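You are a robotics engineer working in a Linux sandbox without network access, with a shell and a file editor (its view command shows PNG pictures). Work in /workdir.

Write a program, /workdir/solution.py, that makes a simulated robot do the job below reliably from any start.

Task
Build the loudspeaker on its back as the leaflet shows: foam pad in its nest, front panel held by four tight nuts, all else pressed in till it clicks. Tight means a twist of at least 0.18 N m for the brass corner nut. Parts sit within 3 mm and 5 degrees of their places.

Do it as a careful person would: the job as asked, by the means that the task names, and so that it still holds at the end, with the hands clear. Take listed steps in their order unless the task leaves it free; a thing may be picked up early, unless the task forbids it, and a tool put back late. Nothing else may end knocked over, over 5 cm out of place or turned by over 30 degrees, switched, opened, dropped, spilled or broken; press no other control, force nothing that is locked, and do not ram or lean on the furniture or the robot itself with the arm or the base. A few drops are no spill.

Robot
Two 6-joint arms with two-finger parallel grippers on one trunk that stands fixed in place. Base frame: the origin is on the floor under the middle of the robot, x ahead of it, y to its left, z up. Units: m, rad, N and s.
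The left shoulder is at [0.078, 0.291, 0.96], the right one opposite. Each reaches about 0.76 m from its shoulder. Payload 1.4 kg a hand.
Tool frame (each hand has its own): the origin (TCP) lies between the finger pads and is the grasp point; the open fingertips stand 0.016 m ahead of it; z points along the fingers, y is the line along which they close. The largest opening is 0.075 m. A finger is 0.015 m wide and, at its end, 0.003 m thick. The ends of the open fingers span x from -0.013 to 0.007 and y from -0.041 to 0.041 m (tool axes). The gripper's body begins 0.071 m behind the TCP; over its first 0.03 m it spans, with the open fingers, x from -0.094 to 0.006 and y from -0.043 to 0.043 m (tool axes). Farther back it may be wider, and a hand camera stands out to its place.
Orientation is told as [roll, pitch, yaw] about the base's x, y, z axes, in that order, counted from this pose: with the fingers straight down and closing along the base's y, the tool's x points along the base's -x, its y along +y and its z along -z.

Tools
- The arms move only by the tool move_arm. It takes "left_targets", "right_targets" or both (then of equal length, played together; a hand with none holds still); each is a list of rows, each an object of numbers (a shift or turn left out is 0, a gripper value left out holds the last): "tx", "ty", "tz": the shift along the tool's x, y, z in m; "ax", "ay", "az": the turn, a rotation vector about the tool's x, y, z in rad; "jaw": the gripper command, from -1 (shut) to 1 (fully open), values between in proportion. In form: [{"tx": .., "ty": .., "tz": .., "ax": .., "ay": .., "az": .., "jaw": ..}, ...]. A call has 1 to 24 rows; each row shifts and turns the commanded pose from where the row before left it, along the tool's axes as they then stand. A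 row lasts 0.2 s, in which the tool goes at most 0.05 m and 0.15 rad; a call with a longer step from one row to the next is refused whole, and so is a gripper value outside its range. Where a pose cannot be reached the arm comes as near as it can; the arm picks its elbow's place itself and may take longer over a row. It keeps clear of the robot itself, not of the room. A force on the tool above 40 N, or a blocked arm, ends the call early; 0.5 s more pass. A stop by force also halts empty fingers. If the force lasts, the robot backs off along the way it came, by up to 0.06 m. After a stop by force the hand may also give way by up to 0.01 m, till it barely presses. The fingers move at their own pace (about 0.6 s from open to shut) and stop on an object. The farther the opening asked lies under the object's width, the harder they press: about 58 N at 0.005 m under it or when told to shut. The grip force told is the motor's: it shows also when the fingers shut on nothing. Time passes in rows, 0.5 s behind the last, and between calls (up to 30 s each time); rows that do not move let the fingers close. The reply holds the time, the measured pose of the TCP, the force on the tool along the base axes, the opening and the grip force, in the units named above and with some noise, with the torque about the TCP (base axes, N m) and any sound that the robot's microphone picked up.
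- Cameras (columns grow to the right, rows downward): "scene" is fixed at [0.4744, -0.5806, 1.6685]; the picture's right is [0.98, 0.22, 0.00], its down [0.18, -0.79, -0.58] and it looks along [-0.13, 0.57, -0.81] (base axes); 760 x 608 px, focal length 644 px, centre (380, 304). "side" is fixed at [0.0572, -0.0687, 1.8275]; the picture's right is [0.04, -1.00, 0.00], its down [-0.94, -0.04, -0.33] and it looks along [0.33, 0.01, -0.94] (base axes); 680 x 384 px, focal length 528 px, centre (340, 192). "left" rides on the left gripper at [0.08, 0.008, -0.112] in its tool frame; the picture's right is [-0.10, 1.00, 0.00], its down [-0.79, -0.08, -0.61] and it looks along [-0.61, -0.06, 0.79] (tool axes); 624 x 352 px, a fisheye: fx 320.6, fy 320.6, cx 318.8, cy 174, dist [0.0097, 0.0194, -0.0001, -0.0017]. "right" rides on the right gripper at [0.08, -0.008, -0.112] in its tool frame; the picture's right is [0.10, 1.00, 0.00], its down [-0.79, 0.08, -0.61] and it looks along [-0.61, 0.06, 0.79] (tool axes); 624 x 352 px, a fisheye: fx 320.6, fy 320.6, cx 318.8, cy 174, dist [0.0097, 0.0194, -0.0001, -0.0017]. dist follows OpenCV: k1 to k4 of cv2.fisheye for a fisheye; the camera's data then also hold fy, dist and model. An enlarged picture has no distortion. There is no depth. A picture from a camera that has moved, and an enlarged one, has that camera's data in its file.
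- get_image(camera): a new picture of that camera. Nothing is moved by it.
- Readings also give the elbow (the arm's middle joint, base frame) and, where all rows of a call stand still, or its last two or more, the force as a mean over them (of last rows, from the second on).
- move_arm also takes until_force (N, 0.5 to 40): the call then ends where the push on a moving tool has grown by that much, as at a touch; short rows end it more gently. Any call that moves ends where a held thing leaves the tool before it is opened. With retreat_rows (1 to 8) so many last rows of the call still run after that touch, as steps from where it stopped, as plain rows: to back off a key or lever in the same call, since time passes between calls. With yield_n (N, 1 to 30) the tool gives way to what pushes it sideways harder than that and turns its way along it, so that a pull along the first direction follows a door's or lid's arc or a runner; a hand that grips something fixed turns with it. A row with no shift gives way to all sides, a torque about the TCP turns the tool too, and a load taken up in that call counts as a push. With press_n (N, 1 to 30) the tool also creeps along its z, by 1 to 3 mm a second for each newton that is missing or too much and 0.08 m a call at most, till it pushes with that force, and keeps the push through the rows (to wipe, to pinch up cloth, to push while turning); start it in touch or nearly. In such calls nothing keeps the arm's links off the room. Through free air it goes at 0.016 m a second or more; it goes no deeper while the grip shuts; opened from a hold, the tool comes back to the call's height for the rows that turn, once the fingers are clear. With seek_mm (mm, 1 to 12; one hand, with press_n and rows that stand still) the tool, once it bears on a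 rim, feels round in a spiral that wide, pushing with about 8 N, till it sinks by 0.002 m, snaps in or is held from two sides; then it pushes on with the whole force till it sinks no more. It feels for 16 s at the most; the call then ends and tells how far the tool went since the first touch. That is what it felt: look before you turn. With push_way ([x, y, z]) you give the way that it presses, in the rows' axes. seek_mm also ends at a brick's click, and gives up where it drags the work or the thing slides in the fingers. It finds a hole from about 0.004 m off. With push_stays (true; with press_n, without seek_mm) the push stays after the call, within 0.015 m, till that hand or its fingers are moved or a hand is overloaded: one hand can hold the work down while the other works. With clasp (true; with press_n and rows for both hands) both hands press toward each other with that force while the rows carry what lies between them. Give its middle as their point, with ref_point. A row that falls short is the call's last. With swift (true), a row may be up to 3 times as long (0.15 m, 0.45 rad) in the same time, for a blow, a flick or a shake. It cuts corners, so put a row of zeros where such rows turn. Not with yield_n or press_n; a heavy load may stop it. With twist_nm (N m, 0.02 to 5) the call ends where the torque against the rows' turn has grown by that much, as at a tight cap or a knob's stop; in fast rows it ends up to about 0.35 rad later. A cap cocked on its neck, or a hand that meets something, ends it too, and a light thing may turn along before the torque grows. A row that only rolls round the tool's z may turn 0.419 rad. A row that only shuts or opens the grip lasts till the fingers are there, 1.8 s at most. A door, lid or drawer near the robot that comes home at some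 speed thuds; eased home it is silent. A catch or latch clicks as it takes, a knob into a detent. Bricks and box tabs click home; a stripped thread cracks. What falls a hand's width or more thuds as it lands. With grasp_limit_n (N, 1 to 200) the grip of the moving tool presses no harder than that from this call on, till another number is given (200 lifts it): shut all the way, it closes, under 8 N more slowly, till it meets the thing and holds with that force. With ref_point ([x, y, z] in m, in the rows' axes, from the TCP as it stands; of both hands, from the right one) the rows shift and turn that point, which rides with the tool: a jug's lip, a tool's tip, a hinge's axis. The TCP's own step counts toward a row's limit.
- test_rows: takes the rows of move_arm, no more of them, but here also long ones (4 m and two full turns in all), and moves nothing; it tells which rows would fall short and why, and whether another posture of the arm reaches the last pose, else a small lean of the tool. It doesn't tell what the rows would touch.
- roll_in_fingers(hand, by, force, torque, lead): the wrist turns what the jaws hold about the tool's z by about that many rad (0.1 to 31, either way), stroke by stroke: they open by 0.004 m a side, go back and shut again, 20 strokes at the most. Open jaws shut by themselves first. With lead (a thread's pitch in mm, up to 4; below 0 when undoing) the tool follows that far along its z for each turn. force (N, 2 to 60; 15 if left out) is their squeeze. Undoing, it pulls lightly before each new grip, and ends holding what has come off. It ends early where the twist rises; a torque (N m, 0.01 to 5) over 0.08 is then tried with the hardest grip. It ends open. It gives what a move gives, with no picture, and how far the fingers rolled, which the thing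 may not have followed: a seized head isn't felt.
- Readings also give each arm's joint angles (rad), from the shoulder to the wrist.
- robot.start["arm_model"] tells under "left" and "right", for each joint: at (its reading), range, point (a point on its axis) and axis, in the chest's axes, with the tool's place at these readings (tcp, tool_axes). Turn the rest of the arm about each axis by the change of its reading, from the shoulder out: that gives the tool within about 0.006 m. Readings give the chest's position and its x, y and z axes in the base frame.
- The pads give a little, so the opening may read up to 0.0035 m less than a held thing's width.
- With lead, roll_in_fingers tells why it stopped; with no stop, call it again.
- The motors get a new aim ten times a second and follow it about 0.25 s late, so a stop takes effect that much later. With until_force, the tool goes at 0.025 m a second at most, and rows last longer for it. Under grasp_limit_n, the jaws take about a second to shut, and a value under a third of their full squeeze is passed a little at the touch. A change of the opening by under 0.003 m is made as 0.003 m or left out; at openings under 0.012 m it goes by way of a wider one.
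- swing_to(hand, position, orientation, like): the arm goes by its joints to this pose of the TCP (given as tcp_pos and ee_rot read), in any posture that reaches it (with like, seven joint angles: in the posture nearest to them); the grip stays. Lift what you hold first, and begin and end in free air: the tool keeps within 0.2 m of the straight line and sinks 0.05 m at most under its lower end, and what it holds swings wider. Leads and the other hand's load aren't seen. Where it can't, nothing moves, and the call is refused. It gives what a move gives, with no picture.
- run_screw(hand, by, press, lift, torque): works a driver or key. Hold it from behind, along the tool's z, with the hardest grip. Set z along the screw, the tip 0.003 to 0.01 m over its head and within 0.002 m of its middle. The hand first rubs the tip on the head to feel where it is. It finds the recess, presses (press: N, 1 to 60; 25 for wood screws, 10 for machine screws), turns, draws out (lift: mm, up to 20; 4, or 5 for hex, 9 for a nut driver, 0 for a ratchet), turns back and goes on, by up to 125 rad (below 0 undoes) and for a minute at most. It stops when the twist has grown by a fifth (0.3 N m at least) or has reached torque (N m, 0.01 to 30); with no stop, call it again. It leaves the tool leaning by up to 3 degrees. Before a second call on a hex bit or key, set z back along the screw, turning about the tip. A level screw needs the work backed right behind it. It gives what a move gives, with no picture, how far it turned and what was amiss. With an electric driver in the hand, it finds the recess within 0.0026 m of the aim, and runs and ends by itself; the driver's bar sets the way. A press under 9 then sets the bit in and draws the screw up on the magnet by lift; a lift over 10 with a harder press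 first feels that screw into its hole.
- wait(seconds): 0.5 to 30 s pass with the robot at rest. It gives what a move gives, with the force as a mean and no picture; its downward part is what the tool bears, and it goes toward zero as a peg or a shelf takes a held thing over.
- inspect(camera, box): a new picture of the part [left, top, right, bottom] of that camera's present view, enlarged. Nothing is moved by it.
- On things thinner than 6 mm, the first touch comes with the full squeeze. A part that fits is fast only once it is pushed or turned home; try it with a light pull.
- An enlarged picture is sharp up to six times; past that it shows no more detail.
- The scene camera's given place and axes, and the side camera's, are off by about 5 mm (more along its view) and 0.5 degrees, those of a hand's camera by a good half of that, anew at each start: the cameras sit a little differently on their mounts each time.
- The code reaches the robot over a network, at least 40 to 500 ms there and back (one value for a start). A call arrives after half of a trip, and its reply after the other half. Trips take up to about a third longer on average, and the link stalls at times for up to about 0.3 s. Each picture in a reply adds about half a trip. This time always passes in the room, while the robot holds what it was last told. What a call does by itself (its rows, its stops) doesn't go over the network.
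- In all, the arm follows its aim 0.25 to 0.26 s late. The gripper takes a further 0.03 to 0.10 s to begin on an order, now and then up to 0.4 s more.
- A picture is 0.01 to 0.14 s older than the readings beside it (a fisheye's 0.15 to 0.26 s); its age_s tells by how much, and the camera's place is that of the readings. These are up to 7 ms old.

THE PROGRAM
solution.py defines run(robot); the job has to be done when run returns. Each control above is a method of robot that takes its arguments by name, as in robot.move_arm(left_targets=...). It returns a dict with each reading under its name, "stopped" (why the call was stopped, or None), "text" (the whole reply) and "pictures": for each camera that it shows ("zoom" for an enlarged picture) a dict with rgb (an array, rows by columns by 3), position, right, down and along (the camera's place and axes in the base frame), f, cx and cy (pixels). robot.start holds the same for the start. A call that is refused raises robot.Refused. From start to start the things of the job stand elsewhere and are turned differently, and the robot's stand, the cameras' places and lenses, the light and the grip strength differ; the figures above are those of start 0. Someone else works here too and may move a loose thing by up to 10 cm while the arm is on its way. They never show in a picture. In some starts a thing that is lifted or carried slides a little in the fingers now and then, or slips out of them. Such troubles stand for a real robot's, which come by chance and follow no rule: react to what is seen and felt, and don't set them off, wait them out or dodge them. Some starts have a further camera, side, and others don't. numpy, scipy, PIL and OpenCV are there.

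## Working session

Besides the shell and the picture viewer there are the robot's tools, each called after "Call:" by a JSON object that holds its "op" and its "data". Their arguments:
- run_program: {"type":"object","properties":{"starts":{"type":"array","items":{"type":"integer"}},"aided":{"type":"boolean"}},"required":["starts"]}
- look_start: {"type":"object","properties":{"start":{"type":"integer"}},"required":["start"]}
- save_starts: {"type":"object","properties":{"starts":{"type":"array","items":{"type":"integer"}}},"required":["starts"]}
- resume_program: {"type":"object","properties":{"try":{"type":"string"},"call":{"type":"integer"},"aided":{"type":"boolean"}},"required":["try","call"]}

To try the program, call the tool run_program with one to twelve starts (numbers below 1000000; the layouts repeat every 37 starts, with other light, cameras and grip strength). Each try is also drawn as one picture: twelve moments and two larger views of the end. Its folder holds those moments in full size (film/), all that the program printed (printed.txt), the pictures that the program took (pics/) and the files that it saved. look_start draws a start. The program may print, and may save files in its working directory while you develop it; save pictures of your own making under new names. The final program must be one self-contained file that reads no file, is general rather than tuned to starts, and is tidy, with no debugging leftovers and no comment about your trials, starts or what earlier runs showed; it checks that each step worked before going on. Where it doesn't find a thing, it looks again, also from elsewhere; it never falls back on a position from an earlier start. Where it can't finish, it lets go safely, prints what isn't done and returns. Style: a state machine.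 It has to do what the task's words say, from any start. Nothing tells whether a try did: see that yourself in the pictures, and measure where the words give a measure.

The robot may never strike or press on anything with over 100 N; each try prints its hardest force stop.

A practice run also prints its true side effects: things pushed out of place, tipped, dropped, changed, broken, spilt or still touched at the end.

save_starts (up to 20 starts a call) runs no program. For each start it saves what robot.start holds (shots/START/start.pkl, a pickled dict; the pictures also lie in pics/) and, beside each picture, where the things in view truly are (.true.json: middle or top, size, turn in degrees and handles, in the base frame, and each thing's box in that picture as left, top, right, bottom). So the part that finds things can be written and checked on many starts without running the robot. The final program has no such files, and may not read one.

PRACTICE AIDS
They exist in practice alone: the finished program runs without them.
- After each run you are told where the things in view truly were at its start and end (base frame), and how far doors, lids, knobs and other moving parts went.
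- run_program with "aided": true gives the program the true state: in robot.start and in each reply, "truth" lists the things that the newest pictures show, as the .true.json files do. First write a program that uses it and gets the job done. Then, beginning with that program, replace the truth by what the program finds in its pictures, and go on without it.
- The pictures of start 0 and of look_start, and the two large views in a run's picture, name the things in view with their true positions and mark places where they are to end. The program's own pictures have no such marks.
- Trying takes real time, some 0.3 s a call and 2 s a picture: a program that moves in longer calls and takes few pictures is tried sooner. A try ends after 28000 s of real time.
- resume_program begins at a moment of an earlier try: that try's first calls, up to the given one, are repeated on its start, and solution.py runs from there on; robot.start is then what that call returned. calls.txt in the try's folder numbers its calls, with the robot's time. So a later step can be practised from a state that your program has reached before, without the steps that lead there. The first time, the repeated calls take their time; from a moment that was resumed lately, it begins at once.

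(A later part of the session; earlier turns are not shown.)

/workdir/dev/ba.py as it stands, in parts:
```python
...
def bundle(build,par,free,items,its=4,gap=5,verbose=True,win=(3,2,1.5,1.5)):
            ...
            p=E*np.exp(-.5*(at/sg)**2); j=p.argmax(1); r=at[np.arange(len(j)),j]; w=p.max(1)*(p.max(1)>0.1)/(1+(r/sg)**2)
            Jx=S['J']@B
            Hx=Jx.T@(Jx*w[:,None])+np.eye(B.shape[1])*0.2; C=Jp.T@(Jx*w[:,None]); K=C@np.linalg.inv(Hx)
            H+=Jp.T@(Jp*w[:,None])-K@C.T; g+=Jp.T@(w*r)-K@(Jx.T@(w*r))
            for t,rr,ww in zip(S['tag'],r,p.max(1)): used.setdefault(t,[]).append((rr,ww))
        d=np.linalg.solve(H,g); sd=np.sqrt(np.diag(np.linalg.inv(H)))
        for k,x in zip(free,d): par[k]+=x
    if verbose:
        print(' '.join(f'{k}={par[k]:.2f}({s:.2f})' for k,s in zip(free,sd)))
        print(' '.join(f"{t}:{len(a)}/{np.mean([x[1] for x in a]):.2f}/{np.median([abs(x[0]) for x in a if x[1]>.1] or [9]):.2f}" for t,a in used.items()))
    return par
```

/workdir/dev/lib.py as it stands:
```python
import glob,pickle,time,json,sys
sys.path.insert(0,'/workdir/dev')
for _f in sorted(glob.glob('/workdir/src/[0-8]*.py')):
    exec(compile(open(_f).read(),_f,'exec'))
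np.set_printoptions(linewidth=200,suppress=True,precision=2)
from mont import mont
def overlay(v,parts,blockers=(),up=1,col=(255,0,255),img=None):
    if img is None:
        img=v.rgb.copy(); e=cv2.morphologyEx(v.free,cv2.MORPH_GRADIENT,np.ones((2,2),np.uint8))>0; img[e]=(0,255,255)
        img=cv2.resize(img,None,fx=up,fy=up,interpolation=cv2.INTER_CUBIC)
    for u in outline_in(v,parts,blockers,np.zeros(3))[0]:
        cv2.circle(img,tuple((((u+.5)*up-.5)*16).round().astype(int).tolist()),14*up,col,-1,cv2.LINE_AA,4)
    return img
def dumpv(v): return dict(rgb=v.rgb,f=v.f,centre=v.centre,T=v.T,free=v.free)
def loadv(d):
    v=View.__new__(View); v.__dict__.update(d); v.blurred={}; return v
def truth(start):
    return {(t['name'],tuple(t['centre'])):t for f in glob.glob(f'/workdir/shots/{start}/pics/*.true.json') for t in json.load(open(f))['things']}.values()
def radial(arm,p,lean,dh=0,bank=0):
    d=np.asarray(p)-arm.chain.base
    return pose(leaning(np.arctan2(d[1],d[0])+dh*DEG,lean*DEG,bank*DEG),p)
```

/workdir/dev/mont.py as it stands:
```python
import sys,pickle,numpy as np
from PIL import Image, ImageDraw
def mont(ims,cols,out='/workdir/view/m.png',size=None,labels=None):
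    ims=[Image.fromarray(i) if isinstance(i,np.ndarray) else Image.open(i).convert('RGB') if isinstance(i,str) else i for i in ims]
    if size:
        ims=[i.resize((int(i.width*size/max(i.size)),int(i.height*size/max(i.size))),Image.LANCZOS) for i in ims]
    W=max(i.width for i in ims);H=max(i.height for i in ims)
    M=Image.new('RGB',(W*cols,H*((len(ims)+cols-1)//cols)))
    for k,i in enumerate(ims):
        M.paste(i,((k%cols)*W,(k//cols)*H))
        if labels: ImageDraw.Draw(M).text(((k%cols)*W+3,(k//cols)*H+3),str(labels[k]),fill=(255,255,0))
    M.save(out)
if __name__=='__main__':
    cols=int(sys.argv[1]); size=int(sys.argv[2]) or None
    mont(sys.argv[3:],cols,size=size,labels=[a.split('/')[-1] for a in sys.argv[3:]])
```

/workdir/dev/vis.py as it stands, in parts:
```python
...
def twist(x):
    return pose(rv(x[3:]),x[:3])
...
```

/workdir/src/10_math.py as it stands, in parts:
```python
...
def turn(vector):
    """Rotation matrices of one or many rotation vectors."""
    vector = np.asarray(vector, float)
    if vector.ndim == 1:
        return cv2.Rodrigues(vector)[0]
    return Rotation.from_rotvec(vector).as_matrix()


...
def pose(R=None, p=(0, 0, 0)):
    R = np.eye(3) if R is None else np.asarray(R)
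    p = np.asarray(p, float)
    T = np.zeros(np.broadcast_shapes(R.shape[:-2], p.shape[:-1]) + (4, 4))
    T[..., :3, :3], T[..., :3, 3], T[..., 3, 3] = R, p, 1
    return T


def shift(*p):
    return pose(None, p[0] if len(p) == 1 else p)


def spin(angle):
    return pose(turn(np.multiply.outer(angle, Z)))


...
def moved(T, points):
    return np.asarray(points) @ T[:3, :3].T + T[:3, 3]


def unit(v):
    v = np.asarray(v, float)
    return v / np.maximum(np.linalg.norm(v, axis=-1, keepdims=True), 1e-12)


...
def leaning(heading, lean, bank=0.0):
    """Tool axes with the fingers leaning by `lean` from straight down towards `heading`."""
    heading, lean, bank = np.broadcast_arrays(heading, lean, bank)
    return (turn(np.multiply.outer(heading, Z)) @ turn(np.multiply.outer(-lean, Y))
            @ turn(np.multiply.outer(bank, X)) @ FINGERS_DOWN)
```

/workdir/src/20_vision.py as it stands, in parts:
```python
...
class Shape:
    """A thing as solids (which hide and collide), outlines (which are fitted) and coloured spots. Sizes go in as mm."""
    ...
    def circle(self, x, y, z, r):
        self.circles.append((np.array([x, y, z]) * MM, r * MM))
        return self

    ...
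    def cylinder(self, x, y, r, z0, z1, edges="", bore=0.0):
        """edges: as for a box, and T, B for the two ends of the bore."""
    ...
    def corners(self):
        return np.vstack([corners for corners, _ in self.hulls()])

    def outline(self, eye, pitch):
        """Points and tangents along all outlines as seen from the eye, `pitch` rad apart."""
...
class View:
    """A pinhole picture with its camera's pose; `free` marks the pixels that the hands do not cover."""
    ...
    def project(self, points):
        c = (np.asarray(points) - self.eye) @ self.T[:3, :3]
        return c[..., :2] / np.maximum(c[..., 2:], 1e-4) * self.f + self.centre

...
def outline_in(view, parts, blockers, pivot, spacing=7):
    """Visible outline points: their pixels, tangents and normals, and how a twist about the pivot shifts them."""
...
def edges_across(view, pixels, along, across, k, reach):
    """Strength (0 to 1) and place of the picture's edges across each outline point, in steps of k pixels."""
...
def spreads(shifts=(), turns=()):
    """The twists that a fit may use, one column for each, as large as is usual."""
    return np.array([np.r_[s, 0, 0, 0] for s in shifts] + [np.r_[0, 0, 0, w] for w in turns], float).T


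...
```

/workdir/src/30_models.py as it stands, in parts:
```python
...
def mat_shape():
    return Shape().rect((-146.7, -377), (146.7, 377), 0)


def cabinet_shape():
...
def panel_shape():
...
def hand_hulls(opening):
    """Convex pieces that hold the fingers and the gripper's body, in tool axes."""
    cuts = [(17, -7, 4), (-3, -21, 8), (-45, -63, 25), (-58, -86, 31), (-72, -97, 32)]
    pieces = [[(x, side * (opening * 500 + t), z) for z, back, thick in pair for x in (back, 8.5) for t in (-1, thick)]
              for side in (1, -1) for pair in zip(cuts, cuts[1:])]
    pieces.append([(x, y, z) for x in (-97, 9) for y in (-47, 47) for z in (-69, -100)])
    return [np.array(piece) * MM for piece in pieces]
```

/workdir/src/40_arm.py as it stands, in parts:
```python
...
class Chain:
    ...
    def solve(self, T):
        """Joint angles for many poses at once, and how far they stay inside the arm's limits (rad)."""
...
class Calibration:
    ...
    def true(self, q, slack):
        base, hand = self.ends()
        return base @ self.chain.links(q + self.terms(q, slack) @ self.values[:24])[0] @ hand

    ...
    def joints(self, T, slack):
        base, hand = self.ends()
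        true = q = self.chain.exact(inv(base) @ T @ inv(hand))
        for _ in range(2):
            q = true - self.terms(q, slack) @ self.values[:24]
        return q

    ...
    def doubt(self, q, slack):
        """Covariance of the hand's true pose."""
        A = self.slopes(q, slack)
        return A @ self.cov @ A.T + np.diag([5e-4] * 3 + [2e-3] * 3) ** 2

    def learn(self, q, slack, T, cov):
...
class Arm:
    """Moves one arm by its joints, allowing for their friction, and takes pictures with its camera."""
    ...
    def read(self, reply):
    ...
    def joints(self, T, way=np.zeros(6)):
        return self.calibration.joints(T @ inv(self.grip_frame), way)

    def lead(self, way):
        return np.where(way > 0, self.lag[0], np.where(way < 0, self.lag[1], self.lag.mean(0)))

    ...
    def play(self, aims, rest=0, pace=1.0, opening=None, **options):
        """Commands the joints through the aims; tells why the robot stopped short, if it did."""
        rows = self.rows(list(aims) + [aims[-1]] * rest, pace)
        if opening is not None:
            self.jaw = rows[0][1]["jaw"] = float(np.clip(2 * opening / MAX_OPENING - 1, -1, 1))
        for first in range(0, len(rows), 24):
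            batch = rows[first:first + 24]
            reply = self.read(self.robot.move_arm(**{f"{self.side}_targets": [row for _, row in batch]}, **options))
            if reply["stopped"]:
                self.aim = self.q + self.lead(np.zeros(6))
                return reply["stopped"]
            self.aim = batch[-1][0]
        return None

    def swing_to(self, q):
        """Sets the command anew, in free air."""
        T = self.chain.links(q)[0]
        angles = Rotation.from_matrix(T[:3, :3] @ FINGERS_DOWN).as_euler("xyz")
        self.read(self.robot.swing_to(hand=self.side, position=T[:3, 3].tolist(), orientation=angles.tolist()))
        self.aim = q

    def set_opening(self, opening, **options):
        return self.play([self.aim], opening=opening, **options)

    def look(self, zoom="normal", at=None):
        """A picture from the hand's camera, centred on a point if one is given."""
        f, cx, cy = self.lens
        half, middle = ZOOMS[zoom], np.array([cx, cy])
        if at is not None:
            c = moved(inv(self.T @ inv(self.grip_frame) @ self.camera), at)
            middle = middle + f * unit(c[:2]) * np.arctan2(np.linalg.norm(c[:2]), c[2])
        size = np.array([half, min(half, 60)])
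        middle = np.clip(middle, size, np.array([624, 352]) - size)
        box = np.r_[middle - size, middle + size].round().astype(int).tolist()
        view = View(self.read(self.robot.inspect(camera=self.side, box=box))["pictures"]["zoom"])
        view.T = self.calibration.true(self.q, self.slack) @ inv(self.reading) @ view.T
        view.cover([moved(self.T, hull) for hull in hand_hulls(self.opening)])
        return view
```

```bash
cd /workdir && cut -c1-600 runs/012_start3/printed.txt | head -40
```

```text
None ['time: 2.8', 'right hand out of reach, approached as far as the arm can: row 6 (row 6: the arm would meet the other arm; short by 0.005 m and 0.017 rad)', "right joints allow a turn about the tool's z of: [2.094, 0.0]"] [ 0.26  0.12 -0.16  0.04 -0.02 -0.  ]
None [ 0.3   0.04 -0.03 -0.03  0.    0.05]
0 way [-1. -1.  1. -1. -1.  1.] lag [ -8.   -34.7   14.44 -17.75 -14.2    9.7 ] err [-0.07 -0.2   1.97  2.6  -3.67  3.21]
   retry [ 1.58 -6.88  5.39 -6.76  3.88 -1.2 ] [0.42 0.49 1.83]
   retry [-0.27  1.72 -8.35  5.33 -0.92  2.67] [0.13 0.31 1.37]
   retry [-2.47  7.93 -8.77  9.44 -0.6  -1.86] [ 0.41 -1.2  -1.45]
   retry [-0.39  7.18 -7.93  6.96 -0.25 -0.48] [ 0.04 -0.19 -1.23]
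   wrist want [0.42 0.97] got [-0.36  1.79 -3.16  2.14 -1.62 -2.34] lag [ -8.12 -11.42]
   wrist want [1.12 1.  ] got [0. 0. 0. 0. 0. 0.] lag [ -8.12 -11.42]
   wrist want [1.12 1.  ] got [0. 0. 0. 0. 0. 0.] lag [ -8.12 -11.42]
   wrist want [1.12 1.  ] got [0. 0. 0. 0. 0. 0.] lag [ -8.12 -11.42]
1 way [-1. -1.  1. -1.  1.  1.] lag [ -9.33 -27.96  13.06 -11.1   13.3   11.72] err [-1.35 -1.25 -1.01 -3.61  7.33 -0.27]
   retry [ 2.84 -8.91  6.71 -5.31 -2.44  2.82] [-0.83  1.54  1.88]
   retry [-2.73 -4.45  2.74 -6.28 -3.5  -4.15] [ 0.96 -0.43  1.26]
   retry [ 3.28  1.98  1.1  -1.31 -0.37  0.65] [-0.46  1.43 -1.08]
   retry [ 0.52  1.56 -0.93  1.41  4.31 -0.94] [ 0.06 -0.55 -0.38]
   wrist want [0.54 3.18] got [0. 0. 0. 0. 0. 0.] lag [-17.43  17.01]
   wrist want [0.54 3.18] got [-3.07 -2.15  4.97 -5.1   4.39  1.21] lag [-12.33  15.8 ]
   wrist want [  0.67 -10.95] got [ -0.74   1.27  -1.53   1.54 -14.64  -0.21] lag [-13.88 -10.32]
   wrist want [ 0.62 -2.  ] got [ 1.17  1.3  -2.02  1.89  2.21  1.27] lag [-15.77 -14.52]
2 way [-1.  1.  1. -1. -1.  1.] lag [ -5.9   14.23  14.87 -18.43  -7.16  14.28] err [-0.25 -0.41  1.93 -3.09 -7.94 -2.  ]
   retry [-3.69 -2.46  2.73  2.49 -3.96 -4.54] [-0.98 -1.3  -0.2 ]
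   retry [ 2.07  2.44 -3.31  1.01  3.45  1.96] [0.54 0.48 0.15]
   retry [-5.07 -2.48  1.23 -0.27 -4.78 -4.48] [ 0.13 -1.29  0.46]
   retry [-0.74 -2.42 -0.63  1.08 -2.   -3.36] [-0.06 -0.11  0.95]
   wrist want [0.45 0.49] got [-0.1   0.3  -0.73  0.42 -0.05 -0.09] lag [-15.85 -12.29]
   wrist want [0.86 0.3 ] got [0. 0. 0. 0. 0. 0.] lag [-15.85 -12.29]
   wrist want [0.86 0.3 ] got [0. 0. 0. 0. 0. 0.] lag [-15.85 -12.29]
   wrist want [0.86 0.3 ] got [0. 0. 0. 0. 0. 0.] lag [-15.85 -12.29]
3 way [-1.  1.  1. -1. -1. -1.] lag [-10.84  21.86  -3.25  -9.75 -12.17 -16.12] err [ 2.76 -0.77  4.19 -0.56 -8.82 -1.4 ]
   retry [ 0.86 -6.73 12.07  2.4  -2.84  5.44] [-3.97  0.17 -1.42]
   retry [ 2.37 -3.02 11.39 -8.87  0.55  2.05] [-1.09  0.56 -2.  ]
   retry [ 1.98 -5.53  4.86 -4.02  0.6  -2.61] [-0.37  0.37  0.47]
   retry [-0.18 -2.16  3.94 -1.6   1.99  5.2 ] [-0.67 -0.32 -0.4 ]
   wrist want [2.99 1.03] got [ 0.36 -1.32  7.6  -0.14  0.43  1.62] lag [ 20.13 -11.62]
   wrist want [-4.53  1.7 ] got [-1.89  2.99 -1.16 -2.63  2.89 -2.64] lag [-18.89  11.81]
   wrist want [-1.31 -2.56] got [ 0.24 -0.88  0.2  -6.39 -4.63 -0.95] lag [-12.5  -11.93]
   wrist want [ 4.86 -0.7 ] got [-3.33  0.14  0.29  2.24 -5.92  1.3 ] lag [19.63 -6.01]
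4 way [-1. -1.  1. -1.  1.  1.] lag [ -3.87 -27.96  10.86 -17.74  13.18  16.34] err [-1.48  2.01 -0.05  1.32  0.7   1.91]
   retry [ -4.47   2.21 -10.4    9.77  -1.87  -6.02] [ 1.73 -1.24  1.73]
```

```bash
cd /workdir && python3 - <<'E'
p='src/40_arm.py'; s=open(p).read()
s=s.replace('''view = View(self.read(self.robot.inspect(camera=self.side, box=box))["pictures"]["zoom"])''','''view = View(self.robot.inspect(camera=self.side, box=box)["pictures"]["zoom"])''')
s=s.replace('''            if reply["stopped"]:
                self.aim = self.q + self.lead(np.zeros(6))
                return reply["stopped"]
''','''            if reply["stopped"] or "out of reach" in reply["text"]:
                self.aim = self.q + self.lead(np.zeros(6))
                return reply["stopped"] or "out of reach"
''')
s+='''
    def learn_from(self, view, landmarks, blockers=()):
        """Corrects the calibration, and the view's pose, by things whose places are known."""
        hand = self.calibration.true(self.q, self.slack)
        twists = np.linalg.cholesky(self.calibration.doubt(self.q, self.slack))
        found = fit([view], landmarks, hand[:3, 3], twists, blockers)
        if found.score < 0.42 or found.count < 60:
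            return False
        self.calibration.learn(self.q, self.slack, inv(found.move) @ hand, np.linalg.inv(found.information + np.eye(6)))
        view.T = inv(found.move) @ view.T
        return True
'''
open(p,'w').write(s)
E
cat > solution.py <<'E'
import sys; sys.path.insert(0,'/workdir/dev')
from lib import *
def run(robot):
    A={s:Arm(robot,s) for s in ('left','right')}; L,R=A['left'],A['right']; data=[]
    tr=robot.start['truth']; print([t['name'] for t in tr])
    c=[t for t in tr if 'cabinet' in t['name']][0]['centre']; W=shift(c[0],c[1],0.7705)
    marks=[(cabinet_shape(),W),(mat_shape(),W),(panel_shape(),W@shift(0,.178,.014))]
    park={'left':radial(L,(0.22,0.52,1.03),5),'right':radial(R,(0.22,-0.52,1.03),5)}
    for s in A: A[s].swing_to(A[s].joints(park[s]))
    def go(a,T,via=True):
        if a.chain.solve(T)[1]<0.03: return False
        path=[]
        for P in ((a.T,T) if via else ()):
            H=P.copy(); H[2,3]=max(H[2,3],0.93)
            if a.chain.solve(H)[1]<0: return False
            path.append(a.joints(H))
        r=a.play(path+[a.joints(T)],rest=3)
        if r: print('stop',r); a.swing_to(a.joints(park[a.side])); return False
        return True
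    def rec(a,tag,v): data.append(dict(tag=tag,side=a.side,q=a.q,slack=a.slack,w=a.opening,T=a.T,hand=a.calibration.true(a.q,a.slack),v=dumpv(v)))
    for s,sg in (('left',1),('right',-1)):
        a=A[s]
        for p,h,l,b in (((-60,60,200),-20,5,0),((0,20,150),0,25,0),((-70,170,170),-60,0,0),((-20,-40,160),10,20,10),((-20,270,150),-75,15,-15),((-130,90,140),0,10,0),((10,120,150),-50,30,10)):
            T=pose(leaning(sg*h*DEG,l*DEG,sg*b*DEG),moved(W,np.array(p)*[1,sg,1]*MM))
            if go(a,T,False):
                v=a.look('wide'); T0=a.T; ok=a.learn_from(v,marks); print(s,ok,gap(T0,a.T)*1000); rec(a,'cal',v)
        for t in tr:
            n=t['name'].split()[-1]; p=np.array(t['centre'])
            if n in ('cabinet','panel','leaflet','pot') or 'work' in t['name'] or (p[1]-c[1])*sg<0: continue
            if n=='nut' and any(d['tag']=='nut' for d in data): continue
            for dh,l,back,up in ((-45,0,.01,.06),(40,5,.02,.05),(0,38,.05,.035),(80,30,.04,.045),(-80,30,.04,.045)):
                T=radial(a,p,l,dh); T[:3,3]-=back*unit(-T[:3,0]*[1,1,0]); T[2,3]=p[2]+t['size'][2]/2+up
                pts=np.vstack([moved(T,h) for h in hand_hulls(.075)]+[moved(T,[[.1,0,-.125]])]); rel=pts-W[:3,3]
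                if ((np.abs(rel[:,0])<.135)&(np.abs(rel[:,1])<.095)&(rel[:,2]<.12)).any() or ((np.hypot(rel[:,0]-.08,rel[:,1]+.16)<.07)&(rel[:,2]<.08)).any() or (pts[:,0]<.17).any() or (rel[:,0]>.17).any(): continue
                if go(a,T): rec(a,n,a.look('close',at=p))
        for h,l,p in ((0,25,(-50,0,125)),(sg*-60,10,(-40,0,125))):
            if go(a,pose(leaning(h*DEG,l*DEG),moved(W,np.array(p)*MM))): rec(a,'nest',a.look('normal',at=moved(W,[-.02,0,.01])))
        go(a,park[s])
    go(L,pose(leaning(-80*DEG,20*DEG),moved(W,(-.08,.1,.2))),False)
    for w in (.075,0):
        L.set_opening(w)
        for h,l,p in ((10,25,(-.10,0.0,.19)),(60,35,(-.12,.02,.21))):
            T=pose(leaning((h)*DEG,l*DEG),moved(W,p)); T[:3,3]+=(0,-.08,0)
            go(R,park['right'],False) if 0 else None
    L.set_opening(.075)
    go(L,pose(leaning(0,10*DEG),moved(W,(-.08,.10,.17))),False)
    for h,l,p in ((90,35,(-.08,-.02,.17)),(60,45,(-.13,0.0,.16))):
        if go(R,pose(leaning(h*DEG,l*DEG),moved(W,p)),False):
            v=R.look('normal',at=L.T[:3,3]+[0,0,.03]); rec(R,'finger',v); data[-1]['other']=L.T
    pickle.dump((W,tr,data,{s:A[s].calibration.values for s in A},{s:A[s].camera for s in A}),open('data.pkl','wb'))
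    print([(d['tag'],round(d['v']['f'])) for d in data])
E
```

```text
(no output)
```

Call:
{"op": "run_program", "data": {"starts": [0,3], "aided": true}}

```text
start 0: the program ran to its end; ended at 172 s after 85 calls; force stops 0; side effects: none; picture: runs/013_start0/film.png
truly, at the start (base frame, m): yellow foam pad middle [0.551, 0.369, 0.784], turned -90.0 degrees; cream front panel middle [0.476, 0.222, 0.789], turned -90.0 degrees; green crossover board middle [0.337, 0.389, 0.785], turned -90.0 degrees; blue capacitor middle [0.326, 0.311, 0.779], turned 12.0 degrees; brass corner nut middle [0.371, -0.086, 0.776], turned -90.0 degrees; brass corner nut middle [0.344, -0.112, 0.776], turned -170.0 degrees; brass corner nut middle [0.371, -0.202, 0.776], turned -90.0 degrees; brass corner nut middle [0.371, -0.26, 0.776], turned -90.0 degrees; woofer middle [0.556, -0.116, 0.803], turned -90.0 degrees; silver trim ring middle [0.556, -0.256, 0.775], turned -90.0 degrees; tweeter middle [0.375, -0.319, 0.786], turned -124.0 degrees; grey port tube middle [0.424, -0.206, 0.785], turned -145.0 degrees; grey port tube middle [0.431, -0.047, 0.785], turned 86.0 degrees; speaker cabinet middle [0.476, 0.044, 0.823], turned -90.0 degrees; speaker work board middle [0.476, 0.044, 0.773], turned -90.0 degrees
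truly, at the end (base frame, m): yellow foam pad middle [0.551, 0.369, 0.784], turned -90.0 degrees; cream front panel middle [0.476, 0.222, 0.789], turned -90.0 degrees; green crossover board middle [0.337, 0.389, 0.785], turned -90.0 degrees; blue capacitor middle [0.326, 0.311, 0.779], turned 12.0 degrees; brass corner nut middle [0.371, -0.086, 0.776], turned -90.0 degrees; brass corner nut middle [0.344, -0.112, 0.776], turned -170.0 degrees; brass corner nut middle [0.371, -0.202, 0.776], turned -90.0 degrees; brass corner nut middle [0.371, -0.26, 0.776], turned -90.0 degrees; woofer middle [0.556, -0.116, 0.803], turned -90.0 degrees; silver trim ring middle [0.556, -0.256, 0.775], turned -90.0 degrees; tweeter middle [0.375, -0.319, 0.786], turned -124.0 degrees; grey port tube middle [0.424, -0.206, 0.785], turned -145.0 degrees; grey port tube middle [0.431, -0.047, 0.785], turned 86.0 degrees; speaker cabinet middle [0.476, 0.044, 0.823], turned -90.0 degrees; speaker work board middle [0.476, 0.044, 0.773], turned -90.0 degrees; loudspeaker leaflet middle [0.73, -0.038, 0.893], turned -90.0 degrees
truly, parts that move: lighter trigger slides from 0 (shut) to 3 (open) mm: -0 at the start, -0 to -0 on the way, -0 at the end
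['yellow foam pad', 'cream front panel', 'green crossover board', 'blue capacitor', 'brass corner nut', 'brass corner nut', 'brass corner nut', 'brass corner nut', 'woofer', 'silver trim ring', 'tweeter', 'grey port tube', 'grey port tube', 'speaker cabinet', 'speaker work board']
left True [  1.14  -1.07   5.11 -49.76  -2.66  25.94]
left True [ 1.47  1.47  0.07  2.8   1.1  -2.74]
left True [ 0.84 -0.2  -0.09  1.67 -0.07  0.74]
left True [ 0.08 -0.39 -0.28  0.74  0.94 -0.84]
left True [-0.4   0.14 -0.74 -0.61  1.63  0.09]
right True [  4.38   2.77   7.65  -2.53 -13.35  -4.26]
right True [ 0.17 -1.85  0.03 -4.68  0.85  0.49]
right True [ 0.76 -0.98 -1.7  -1.77  1.14 -2.02]
right True [-0.4  -0.48  0.31 -1.68 -3.08  0.78]
[('cal', 405), ('cal', 405), ('cal', 405), ('cal', 405), ('cal', 405), ('pad', 911), ('board', 910), ('board', 927), ('board', 910), ('board', 911), ('capacitor', 913), ('capacitor', 924), ('capacitor', 912), ('capacitor', 910), ('nest', 515), ('nest', 512), ('cal', 405), ('cal', 405), ('cal', 405), ('cal', 405), ('nut', 926), ('nut', 920), ('woofer', 882), ('ring', 922), ('tweeter', 918), ('tweeter', 924), ('tweeter', 916), ('tweeter', 916), ('tube', 910), ('tube', 921), ('tube', 908), ('tube', 906), ('tube', 903), ('nest', 516), ('finger', 532), ('finger', 534)]

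start 3: the program ran to its end; ended at 203 s after 97 calls; force stops 0; side effects: none; picture: runs/013_start3/film.png
truly, at the start (base frame, m): yellow foam pad middle [0.451, 0.319, 0.784], turned -90.0 degrees; cream front panel middle [0.376, 0.172, 0.789], turned -90.0 degrees; green crossover board middle [0.351, 0.365, 0.785], turned -125.0 degrees; blue capacitor middle [0.235, 0.19, 0.779], turned -96.0 degrees; brass corner nut middle [0.273, -0.112, 0.776], turned 5.0 degrees; brass corner nut middle [0.274, -0.177, 0.776], turned 151.0 degrees; brass corner nut middle [0.271, -0.252, 0.776], turned -90.0 degrees; brass corner nut middle [0.271, -0.31, 0.776], turned -90.0 degrees; woofer middle [0.456, -0.166, 0.803], turned -90.0 degrees; silver trim ring middle [0.456, -0.306, 0.775], turned -90.0 degrees; tweeter middle [0.338, -0.112, 0.786], turned 138.0 degrees; grey port tube middle [0.32, -0.359, 0.785], turned 28.0 degrees; grey port tube middle [0.296, -0.23, 0.785], turned 166.0 degrees; speaker cabinet middle [0.376, -0.006, 0.823], turned -90.0 degrees; speaker work board middle [0.376, -0.006, 0.773], turned -90.0 degrees; loudspeaker leaflet middle [0.632, -0.095, 0.893], turned -91.0 degrees
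truly, at the end (base frame, m): yellow foam pad middle [0.408, 0.302, 0.784], turned -90.0 degrees; cream front panel middle [0.376, 0.172, 0.789], turned -90.0 degrees; green crossover board middle [0.351, 0.365, 0.785], turned -125.0 degrees; blue capacitor middle [0.236, 0.189, 0.779], turned -30.0 degrees; brass corner nut middle [0.273, -0.112, 0.776], turned 5.0 degrees; brass corner nut middle [0.274, -0.177, 0.776], turned 151.0 degrees; brass corner nut middle [0.271, -0.252, 0.776], turned -90.0 degrees; brass corner nut middle [0.271, -0.31, 0.776], turned -90.0 degrees; woofer middle [0.456, -0.166, 0.803], turned -90.0 degrees; silver trim ring middle [0.456, -0.306, 0.775], turned -90.0 degrees; tweeter middle [0.338, -0.112, 0.786], turned 138.0 degrees; grey port tube middle [0.317, -0.355, 0.784], turned 107.0 degrees; grey port tube middle [0.296, -0.235, 0.784], turned -116.0 degrees; speaker cabinet middle [0.376, -0.006, 0.823], turned -90.0 degrees; speaker work board middle [0.376, -0.006, 0.773], turned -90.0 degrees; loudspeaker leaflet middle [0.632, -0.095, 0.893], turned -91.0 degrees
truly, parts that move: lighter trigger slides from 0 (shut) to 3 (open) mm: -0 at the start, -0 to -0 on the way, -0 at the end
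['yellow foam pad', 'cream front panel', 'green crossover board', 'blue capacitor', 'brass corner nut', 'brass corner nut', 'brass corner nut', 'brass corner nut', 'woofer', 'silver trim ring', 'tweeter', 'grey port tube', 'grey port tube', 'speaker cabinet', 'speaker work board', 'loudspeaker leaflet']
left True [  7.9    1.32  -1.62  22.37 -20.6  -47.27]
left True [ 2.86  0.81  1.28  1.08 -1.53 -1.71]
left True [ 3.31 -2.18 -0.42 -0.95 -0.89  1.66]
left True [-4.74  0.84  0.19 -1.18 25.65 -0.45]
left True [ 0.51  0.73  0.    0.91 -1.69 -0.33]
left True [-0.31  0.49 -0.76  0.45  0.5   0.61]
right True [  3.18   5.25  -1.82  22.94 -39.59  12.73]
right True [ 2.19 -1.68  1.48 -1.42 -0.83 -2.02]
right True [ 4.39  0.45  1.47  1.84 -6.97 -3.47]
right True [ 1.82  0.55  1.15  0.62 -2.8  -0.82]
right True [-2.44 -0.89 -1.42 -1.95 12.73  2.16]
right True [-0.21 -1.92 -0.1  -2.51  1.45 -0.27]
right True [ 0.68 -0.26  0.46  0.35 -3.36 -0.65]
[('cal', 405), ('cal', 405), ('cal', 405), ('cal', 405), ('cal', 405), ('cal', 405), ('pad', 914), ('pad', 913), ('pad', 913), ('board', 914), ('board', 923), ('board', 911), ('board', 912), ('nest', 515), ('nest', 513), ('cal', 405), ('cal', 405), ('cal', 405), ('cal', 405), ('cal', 405), ('cal', 405), ('cal', 405), ('nut', 921), ('woofer', 891), ('woofer', 887), ('woofer', 885), ('ring', 927), ('ring', 919), ('ring', 919), ('tube', 914), ('tube', 925), ('tube', 909), ('tube', 908), ('tube', 909), ('tube', 924), ('tube', 905), ('tube', 907), ('nest', 515), ('nest', 512), ('finger', 532), ('finger', 541)]
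```

```bash
cd /workdir/dev && python3 -c "
from lib import *
ims=[];lab=[]
for s in (0,3):
    W,tr,data,cal,cam=pickle.load(open(f'../runs/013_start{s}/data.pkl','rb'))
    for i,d in enumerate(data):
        if d['tag'] in('board','capacitor','pad','nut'): ims.append(d['v']['rgb'][112:512,112:512]); lab.append(f'{s}:{i}')
mont(ims,5,'/workdir/view/a.png',size=300,labels=lab)
ims=[];lab=[]
for s in (0,3):
    W,tr,data,cal,cam=pickle.load(open(f'../runs/013_start{s}/data.pkl','rb'))
    for i,d in enumerate(data):
        if d['tag'] in('tweeter',) or d['tag']=='tube' and (s==0 or i<32): ims.append(d['v']['rgb'][132:492,132:492]); lab.append(f'{s}:{i}')
        if d['tag'] in('woofer','ring',): ims.append(d['v']['rgb']); lab.append(f'{s}:{i}')
mont(ims,5,'/workdir/view/b.png',size=300,labels=lab)
"
```

```text
(no output)
```

View /workdir/view/a.png

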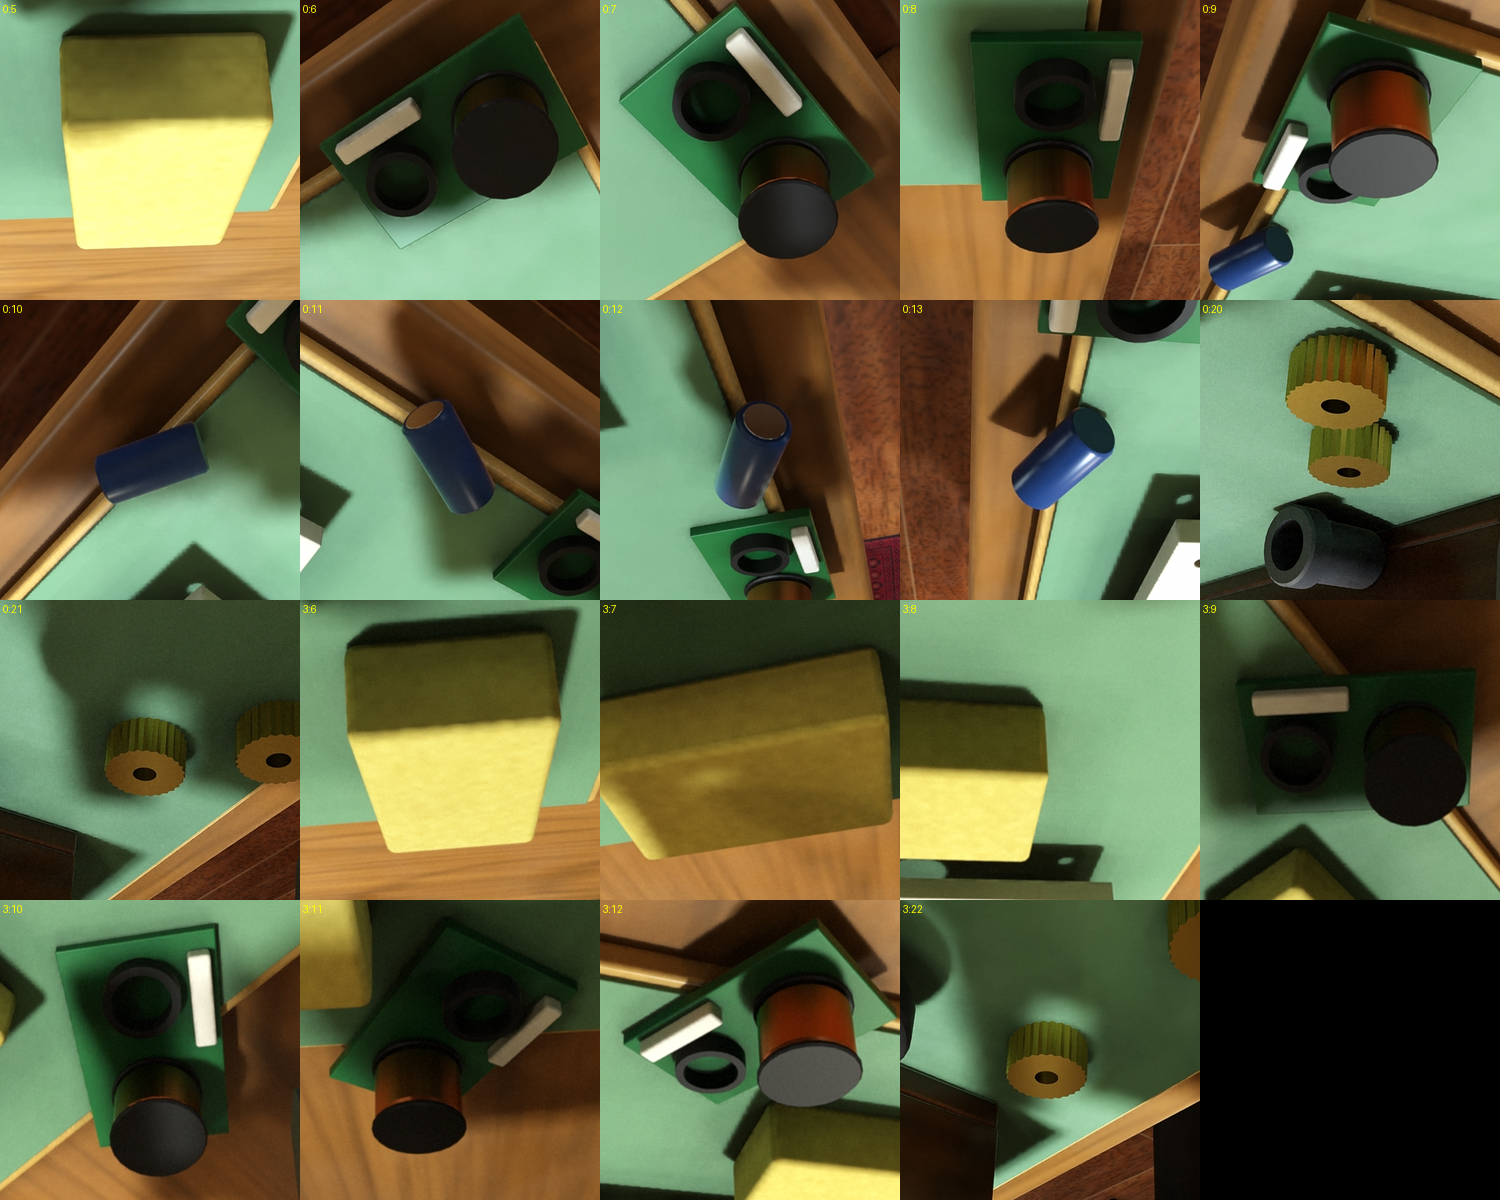

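View /workdir/view/b.png

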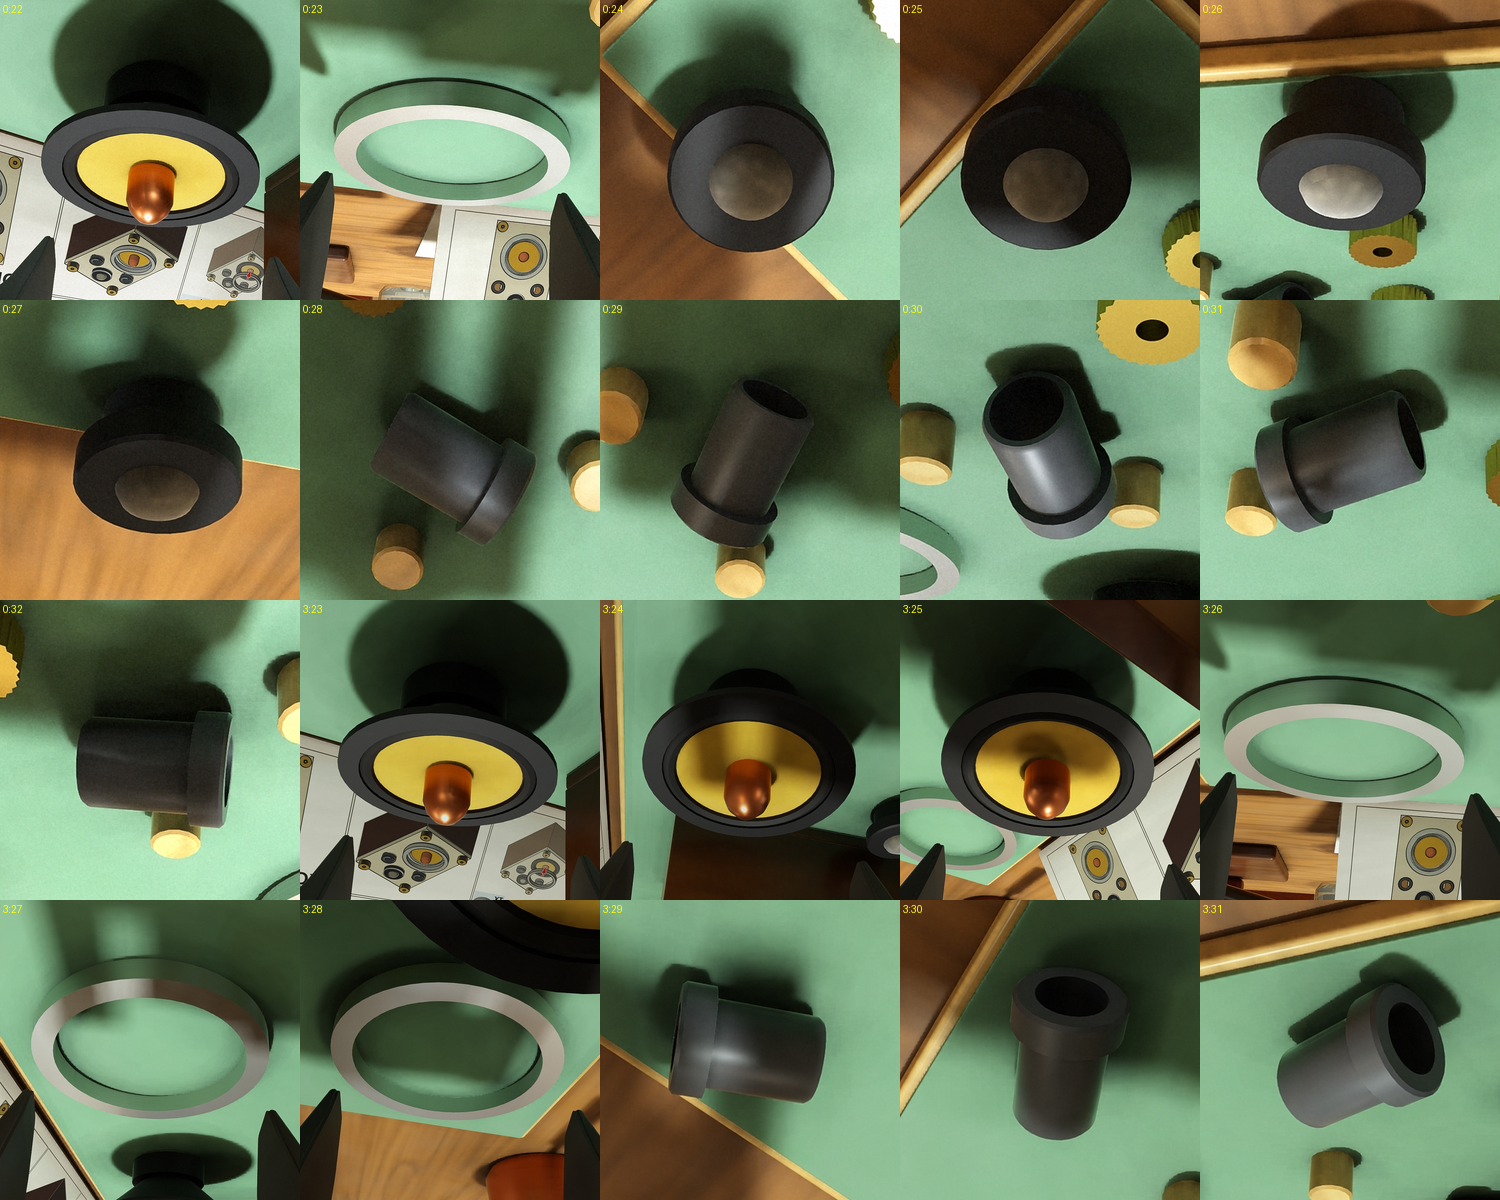

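```bash
cd /workdir/dev && cat > ba2.py <<'E'
from lib import *
from scipy.spatial import cKDTree
def bundle(build,par,free,items,its=5,win=(4,3,2,1.5,1.5),twists=None):
    """items: [view,T,blockers]; each view has its own small free twist."""
    for it in range(its):
        sh=build(par); alt=[build({**par,k:par[k]+1e-3}) for k in free]
        H=np.eye(len(free))*0.3; g=np.zeros(len(free)); scs=[]
        for item in items:
            v,T,bl=item[:3]; B=item[3] if len(item)>3 else spreads(np.eye(3)*.0015,np.eye(3)*.01)
            f=fit([v],[(sh,T)],T[:3,3],B,bl,search=False); T=item[1]=f.move@T; scs.append(f.score)
            px,al,ac,J,P=outline_in(v,[(sh,T)],bl,T[:3,3],5)
            if len(P)<10: continue
            allp=lambda s: moved(T,s.outline(moved(inv(T),v.eye),5/min(v.f,700))[0])
            A=allp(sh); idx=cKDTree(A).query(P)[1]; aa=[allp(a) for a in alt]
            if any(len(a)!=len(A) for a in aa): continue
            Jp=np.stack([((a[idx]-A[idx])*J[:,:3]).sum(1)/1e-3 for a in aa],1)
            E,at=edges_across(v,px,al,ac,1,12); sg=win[min(it,len(win)-1)]
            p=E*np.exp(-.5*(at/sg)**2); j=p.argmax(1); r=at[np.arange(len(j)),j]; w=p.max(1)*(p.max(1)>0.1)/(1+(r/sg)**2)
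            Jx=J@B; Hx=Jx.T@(Jx*w[:,None])+np.eye(B.shape[1])*3; C=Jp.T@(Jx*w[:,None]); K=C@np.linalg.inv(Hx)
            H+=Jp.T@(Jp*w[:,None])-K@C.T; g+=Jp.T@(w*r)-K@(Jx.T@(w*r))
        d=np.linalg.solve(H,g); sd=np.sqrt(np.diag(np.linalg.inv(H)))
        for k,x in zip(free,d): par[k]+=x
    print(' '.join(f'{k}={par[k]:.2f}({s:.2f})' for k,s in zip(free,sd)),np.round(scs,2))
    return par
def crop(v,parts,c,half=170):
    im=overlay(v,parts); u=np.clip(v.project(c).astype(int),half,624-half); return im[u[1]-half:u[1]+half,u[0]-half:u[0]+half]
E
cat > geo3.py <<'E'
from ba2 import *
def G(p): return type('G',(),p)
def board(p):
    g=G(p); s=Shape().box((-22,-g.hl,0),(22,g.hl,g.t),'tsb').cylinder(g.cx,g.cy,g.rc,g.capz,g.top,'tb').cylinder(g.cx,g.cy,g.rw,g.t+2,g.capz,'s').cylinder(g.cx,g.cy,g.rc,g.t,g.t+2)
    return s.cylinder(g.sx,g.sy,g.ro,g.t,g.sz,'tTs',g.ri).box((g.x0,g.y0,g.t),(g.x1,g.y1,g.rz),'t')
def capacitor(p):
    g=G(p); return Shape().cylinder(0,0,8,0,g.h-g.e,'s').circle(0,0,0,g.r0).circle(0,0,g.h,g.r1).circle(0,0,g.h-g.e,8)
def nut(p):
    g=G(p); return Shape().cylinder(0,0,g.r,0,g.h,'tsbT',g.b)
def tweeter(p):
    g=G(p); return Shape().cylinder(0,0,g.rb,0,g.f0,'sb').cylinder(0,0,22,g.f0,g.f1,'tsb').circle(0,0,g.f1,g.rd).cylinder(0,0,8,g.f1,g.f1+4)
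def tube(p):
    g=G(p); return Shape().cylinder(0,0,g.rb,1.5,g.f0,'s',g.b).cylinder(0,0,15,g.f0,g.h,'tsbT',g.b).circle(0,0,0,g.b0).cylinder(0,0,g.re,0,1.5,'b',g.b)
def woofer(p):
    g=G(p); return Shape().cylinder(0,0,g.rm,0,g.mz,'sb').cylinder(0,0,50,g.f0,g.f1,'tb').circle(0,0,g.sz,g.rs).circle(0,0,g.cz,g.rcone).cylinder(0,0,g.rp,g.cz,57,'s').circle(0,0,g.pz,g.rp)
def ring(p):
    g=G(p); return Shape().cylinder(0,0,51,0,g.h,'tbTB',g.b)
def pad(p):
    g=G(p); return Shape().box((-g.a,-g.b,0),(g.a,g.b,g.h),'tsb')
M=dict(board=(board,dict(hl=35,t=3,cx=0,cy=16,rc=14,capz=26,top=28,rw=13,sx=0,sy=-19,ro=11.3,sz=10,ri=8.4,x0=-19.5,x1=-13.5,y0=-32,y1=-6,rz=9)),
 capacitor=(capacitor,dict(h=32,e=1,r0=7.5,r1=6.4)),nut=(nut,dict(r=11.3,h=11,b=3)),tweeter=(tweeter,dict(rb=16,f0=16,f1=26,rd=11)),
 tube=(tube,dict(rb=12,f0=30,h=39,b=9.5,b0=9.5,re=11)),woofer=(woofer,dict(rm=24,mz=14,f0=36,f1=40,sz=42,rs=42,cz=42,rcone=34,rp=10,pz=42)),ring=(ring,dict(h=9,b=42)),pad=(pad,dict(a=39.5,b=24.5,h=26)))
ims=[]
for n in sys.argv[1:]:
    build,par=M[n]; sh=build(par); items=[]
    for s in (0,3):
        W,tr,data,cal,cam=pickle.load(open(f'../runs/013_start{s}/data.pkl','rb'))
        for t in tr:
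            if t['name'].split()[-1]!=n or 'work' in t['name']: continue
            c=np.array(t['centre']); V=[loadv(d['v']) for d in data if d['tag']==n]
            V=[v for v in V if np.linalg.norm(v.project(c)-312)<45]
            if not V: continue
            h=sh.corners()[:,2].max()/2; best=None
            for a in np.arange(0,360,20 if n in('board','capacitor','tube','pad') else 360)*DEG:
                T=shift(c)@spin(a)@pose(turn(Y*t['tilt']*DEG))@shift(0,0,-h)
                f=fit(V,[(sh,T)],c,spreads(np.eye(3)*[.004,.004,.001],np.eye(3)*[.02,.02,.2]))
                if best is None or f.score>best[0]: best=(f.score,f.move@T)
            print(n,s,len(V),round(best[0],2),moved(best[1],[0,0,h])-c)
            items+=[[v,best[1],()] for v in V]
    bundle(build,par,list(par),items); bundle(build,par,list(par),items,win=(2,1.5))
    sh=build(par); ims+=[crop(v,[(sh,T)],moved(T,[0,0,h]),300 if n in('woofer','ring','pad') else 190) for v,T,_ in items[1::2][:3]]
mont(ims,4,'/workdir/view/a.png',size=380)
E
time python3 geo3.py board capacitor tweeter tube woofer ring nut pad 2>&1 | cut -c1-420
```

```text
board 0 4 0.32 [-0.  0. -0.]
board 3 4 0.31 [0. 0. 0.]
hl=34.96(0.03) t=3.71(0.04) cx=-0.01(0.03) cy=16.03(0.03) rc=14.12(0.02) capz=26.13(0.06) top=27.89(0.05) rw=13.47(0.02) sx=-0.04(0.02) sy=-19.01(0.03) ro=11.03(0.02) sz=9.97(0.05) ri=8.49(0.02) x0=-19.95(0.03) x1=-14.10(0.03) y0=-31.58(0.12) y1=-6.00(1.83) rz=8.53(0.06) [0.64 0.7  0.68 0.76 0.52 0.73 0.53 0.72]
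hl=34.96(0.03) t=3.70(0.04) cx=0.01(0.03) cy=16.03(0.03) rc=14.05(0.02) capz=26.05(0.06) top=27.91(0.05) rw=13.46(0.02) sx=-0.02(0.03) sy=-19.02(0.03) ro=11.04(0.02) sz=9.96(0.05) ri=8.49(0.02) x0=-19.93(0.03) x1=-14.08(0.03) y0=-31.51(0.12) y1=-6.00(1.83) rz=8.52(0.06) [0.63 0.71 0.68 0.77 0.51 0.73 0.53 0.73]
capacitor 0 4 0.32 [ 0.  0. -0.]
h=32.23(0.13) e=0.89(0.07) r0=7.29(0.06) r1=6.17(0.05) [0.58 0.66 0.58 0.8 ]
h=32.56(0.13) e=0.95(0.07) r0=7.24(0.06) r1=6.09(0.05) [0.66 0.7  0.59 0.82]
tweeter 0 4 0.33 [ 0. -0. -0.]
rb=15.78(0.07) f0=15.34(0.12) f1=24.96(0.11) rd=11.23(0.03) [0.63 0.59 0.56 0.59]
rb=15.74(0.07) f0=15.26(0.12) f1=24.81(0.11) rd=11.21(0.03) [0.64 0.58 0.57 0.58]
tube 0 5 0.47 [ 0. -0. -0.]
tube 3 4 0.36 [-0.  0. -0.]
tube 3 4 0.37 [ 0.   -0.01 -0.  ]
rb=12.08(0.01) f0=30.15(0.04) h=38.89(0.04) b=9.50(0.04) b0=9.38(0.03) re=10.93(0.03) [0.58 0.7  0.82 0.75 0.63 0.61 0.48 0.59 0.71 0.58 0.54 0.63 0.74]
rb=12.08(0.02) f0=30.12(0.04) h=38.92(0.05) b=9.61(0.04) b0=9.37(0.03) re=10.93(0.03) [0.58 0.69 0.81 0.74 0.64 0.62 0.49 0.61 0.7  0.57 0.53 0.63 0.73]
woofer 0 1 0.3 [0. 0. 0.]
woofer 3 3 0.28 [-0. -0. -0.]
rm=25.56(0.06) mz=14.00(1.83) f0=37.59(0.12) f1=40.61(0.10) sz=43.46(0.12) rs=41.68(0.07) cz=42.39(0.10) rcone=34.79(0.03) rp=10.99(0.03) pz=41.07(0.11) [0.41 0.49 0.52 0.5 ]
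rm=25.59(0.06) mz=14.00(1.83) f0=37.44(0.12) f1=40.42(0.10) sz=44.19(0.10) rs=41.32(0.03) cz=42.48(0.10) rcone=34.98(0.03) rp=11.02(0.03) pz=41.15(0.11) [0.47 0.56 0.56 0.6 ]
ring 0 1 0.81 [0. 0. 0.]
ring 3 3 0.6 [-0. -0.  0.]
h=8.96(0.03) b=41.92(0.02) [0.81 0.8  0.7  0.73]
h=8.96(0.03) b=41.92(0.02) [0.81 0.8  0.7  0.74]
nut 0 2 0.5 [ 0.  0. -0.]
nut 3 1 0.66 [0. 0. 0.]
r=11.46(0.04) h=10.86(0.07) b=3.32(0.05) [0.69 0.7  0.73]
r=11.49(0.04) h=10.88(0.07) b=3.32(0.05) [0.69 0.7  0.73]
pad 0 1 0.58 [-0.  0. -0.]
pad 3 3 0.32 [ 0.  0. -0.]
a=39.73(0.11) b=24.40(0.07) h=25.86(0.12) [0.59 0.62 0.51 0.  ]
a=39.84(0.11) b=24.36(0.06) h=25.69(0.12) [0.59 0.62 0.52 0.  ]
real	0m13.354s
user	0m21.713s
sys	0m0.264s
```

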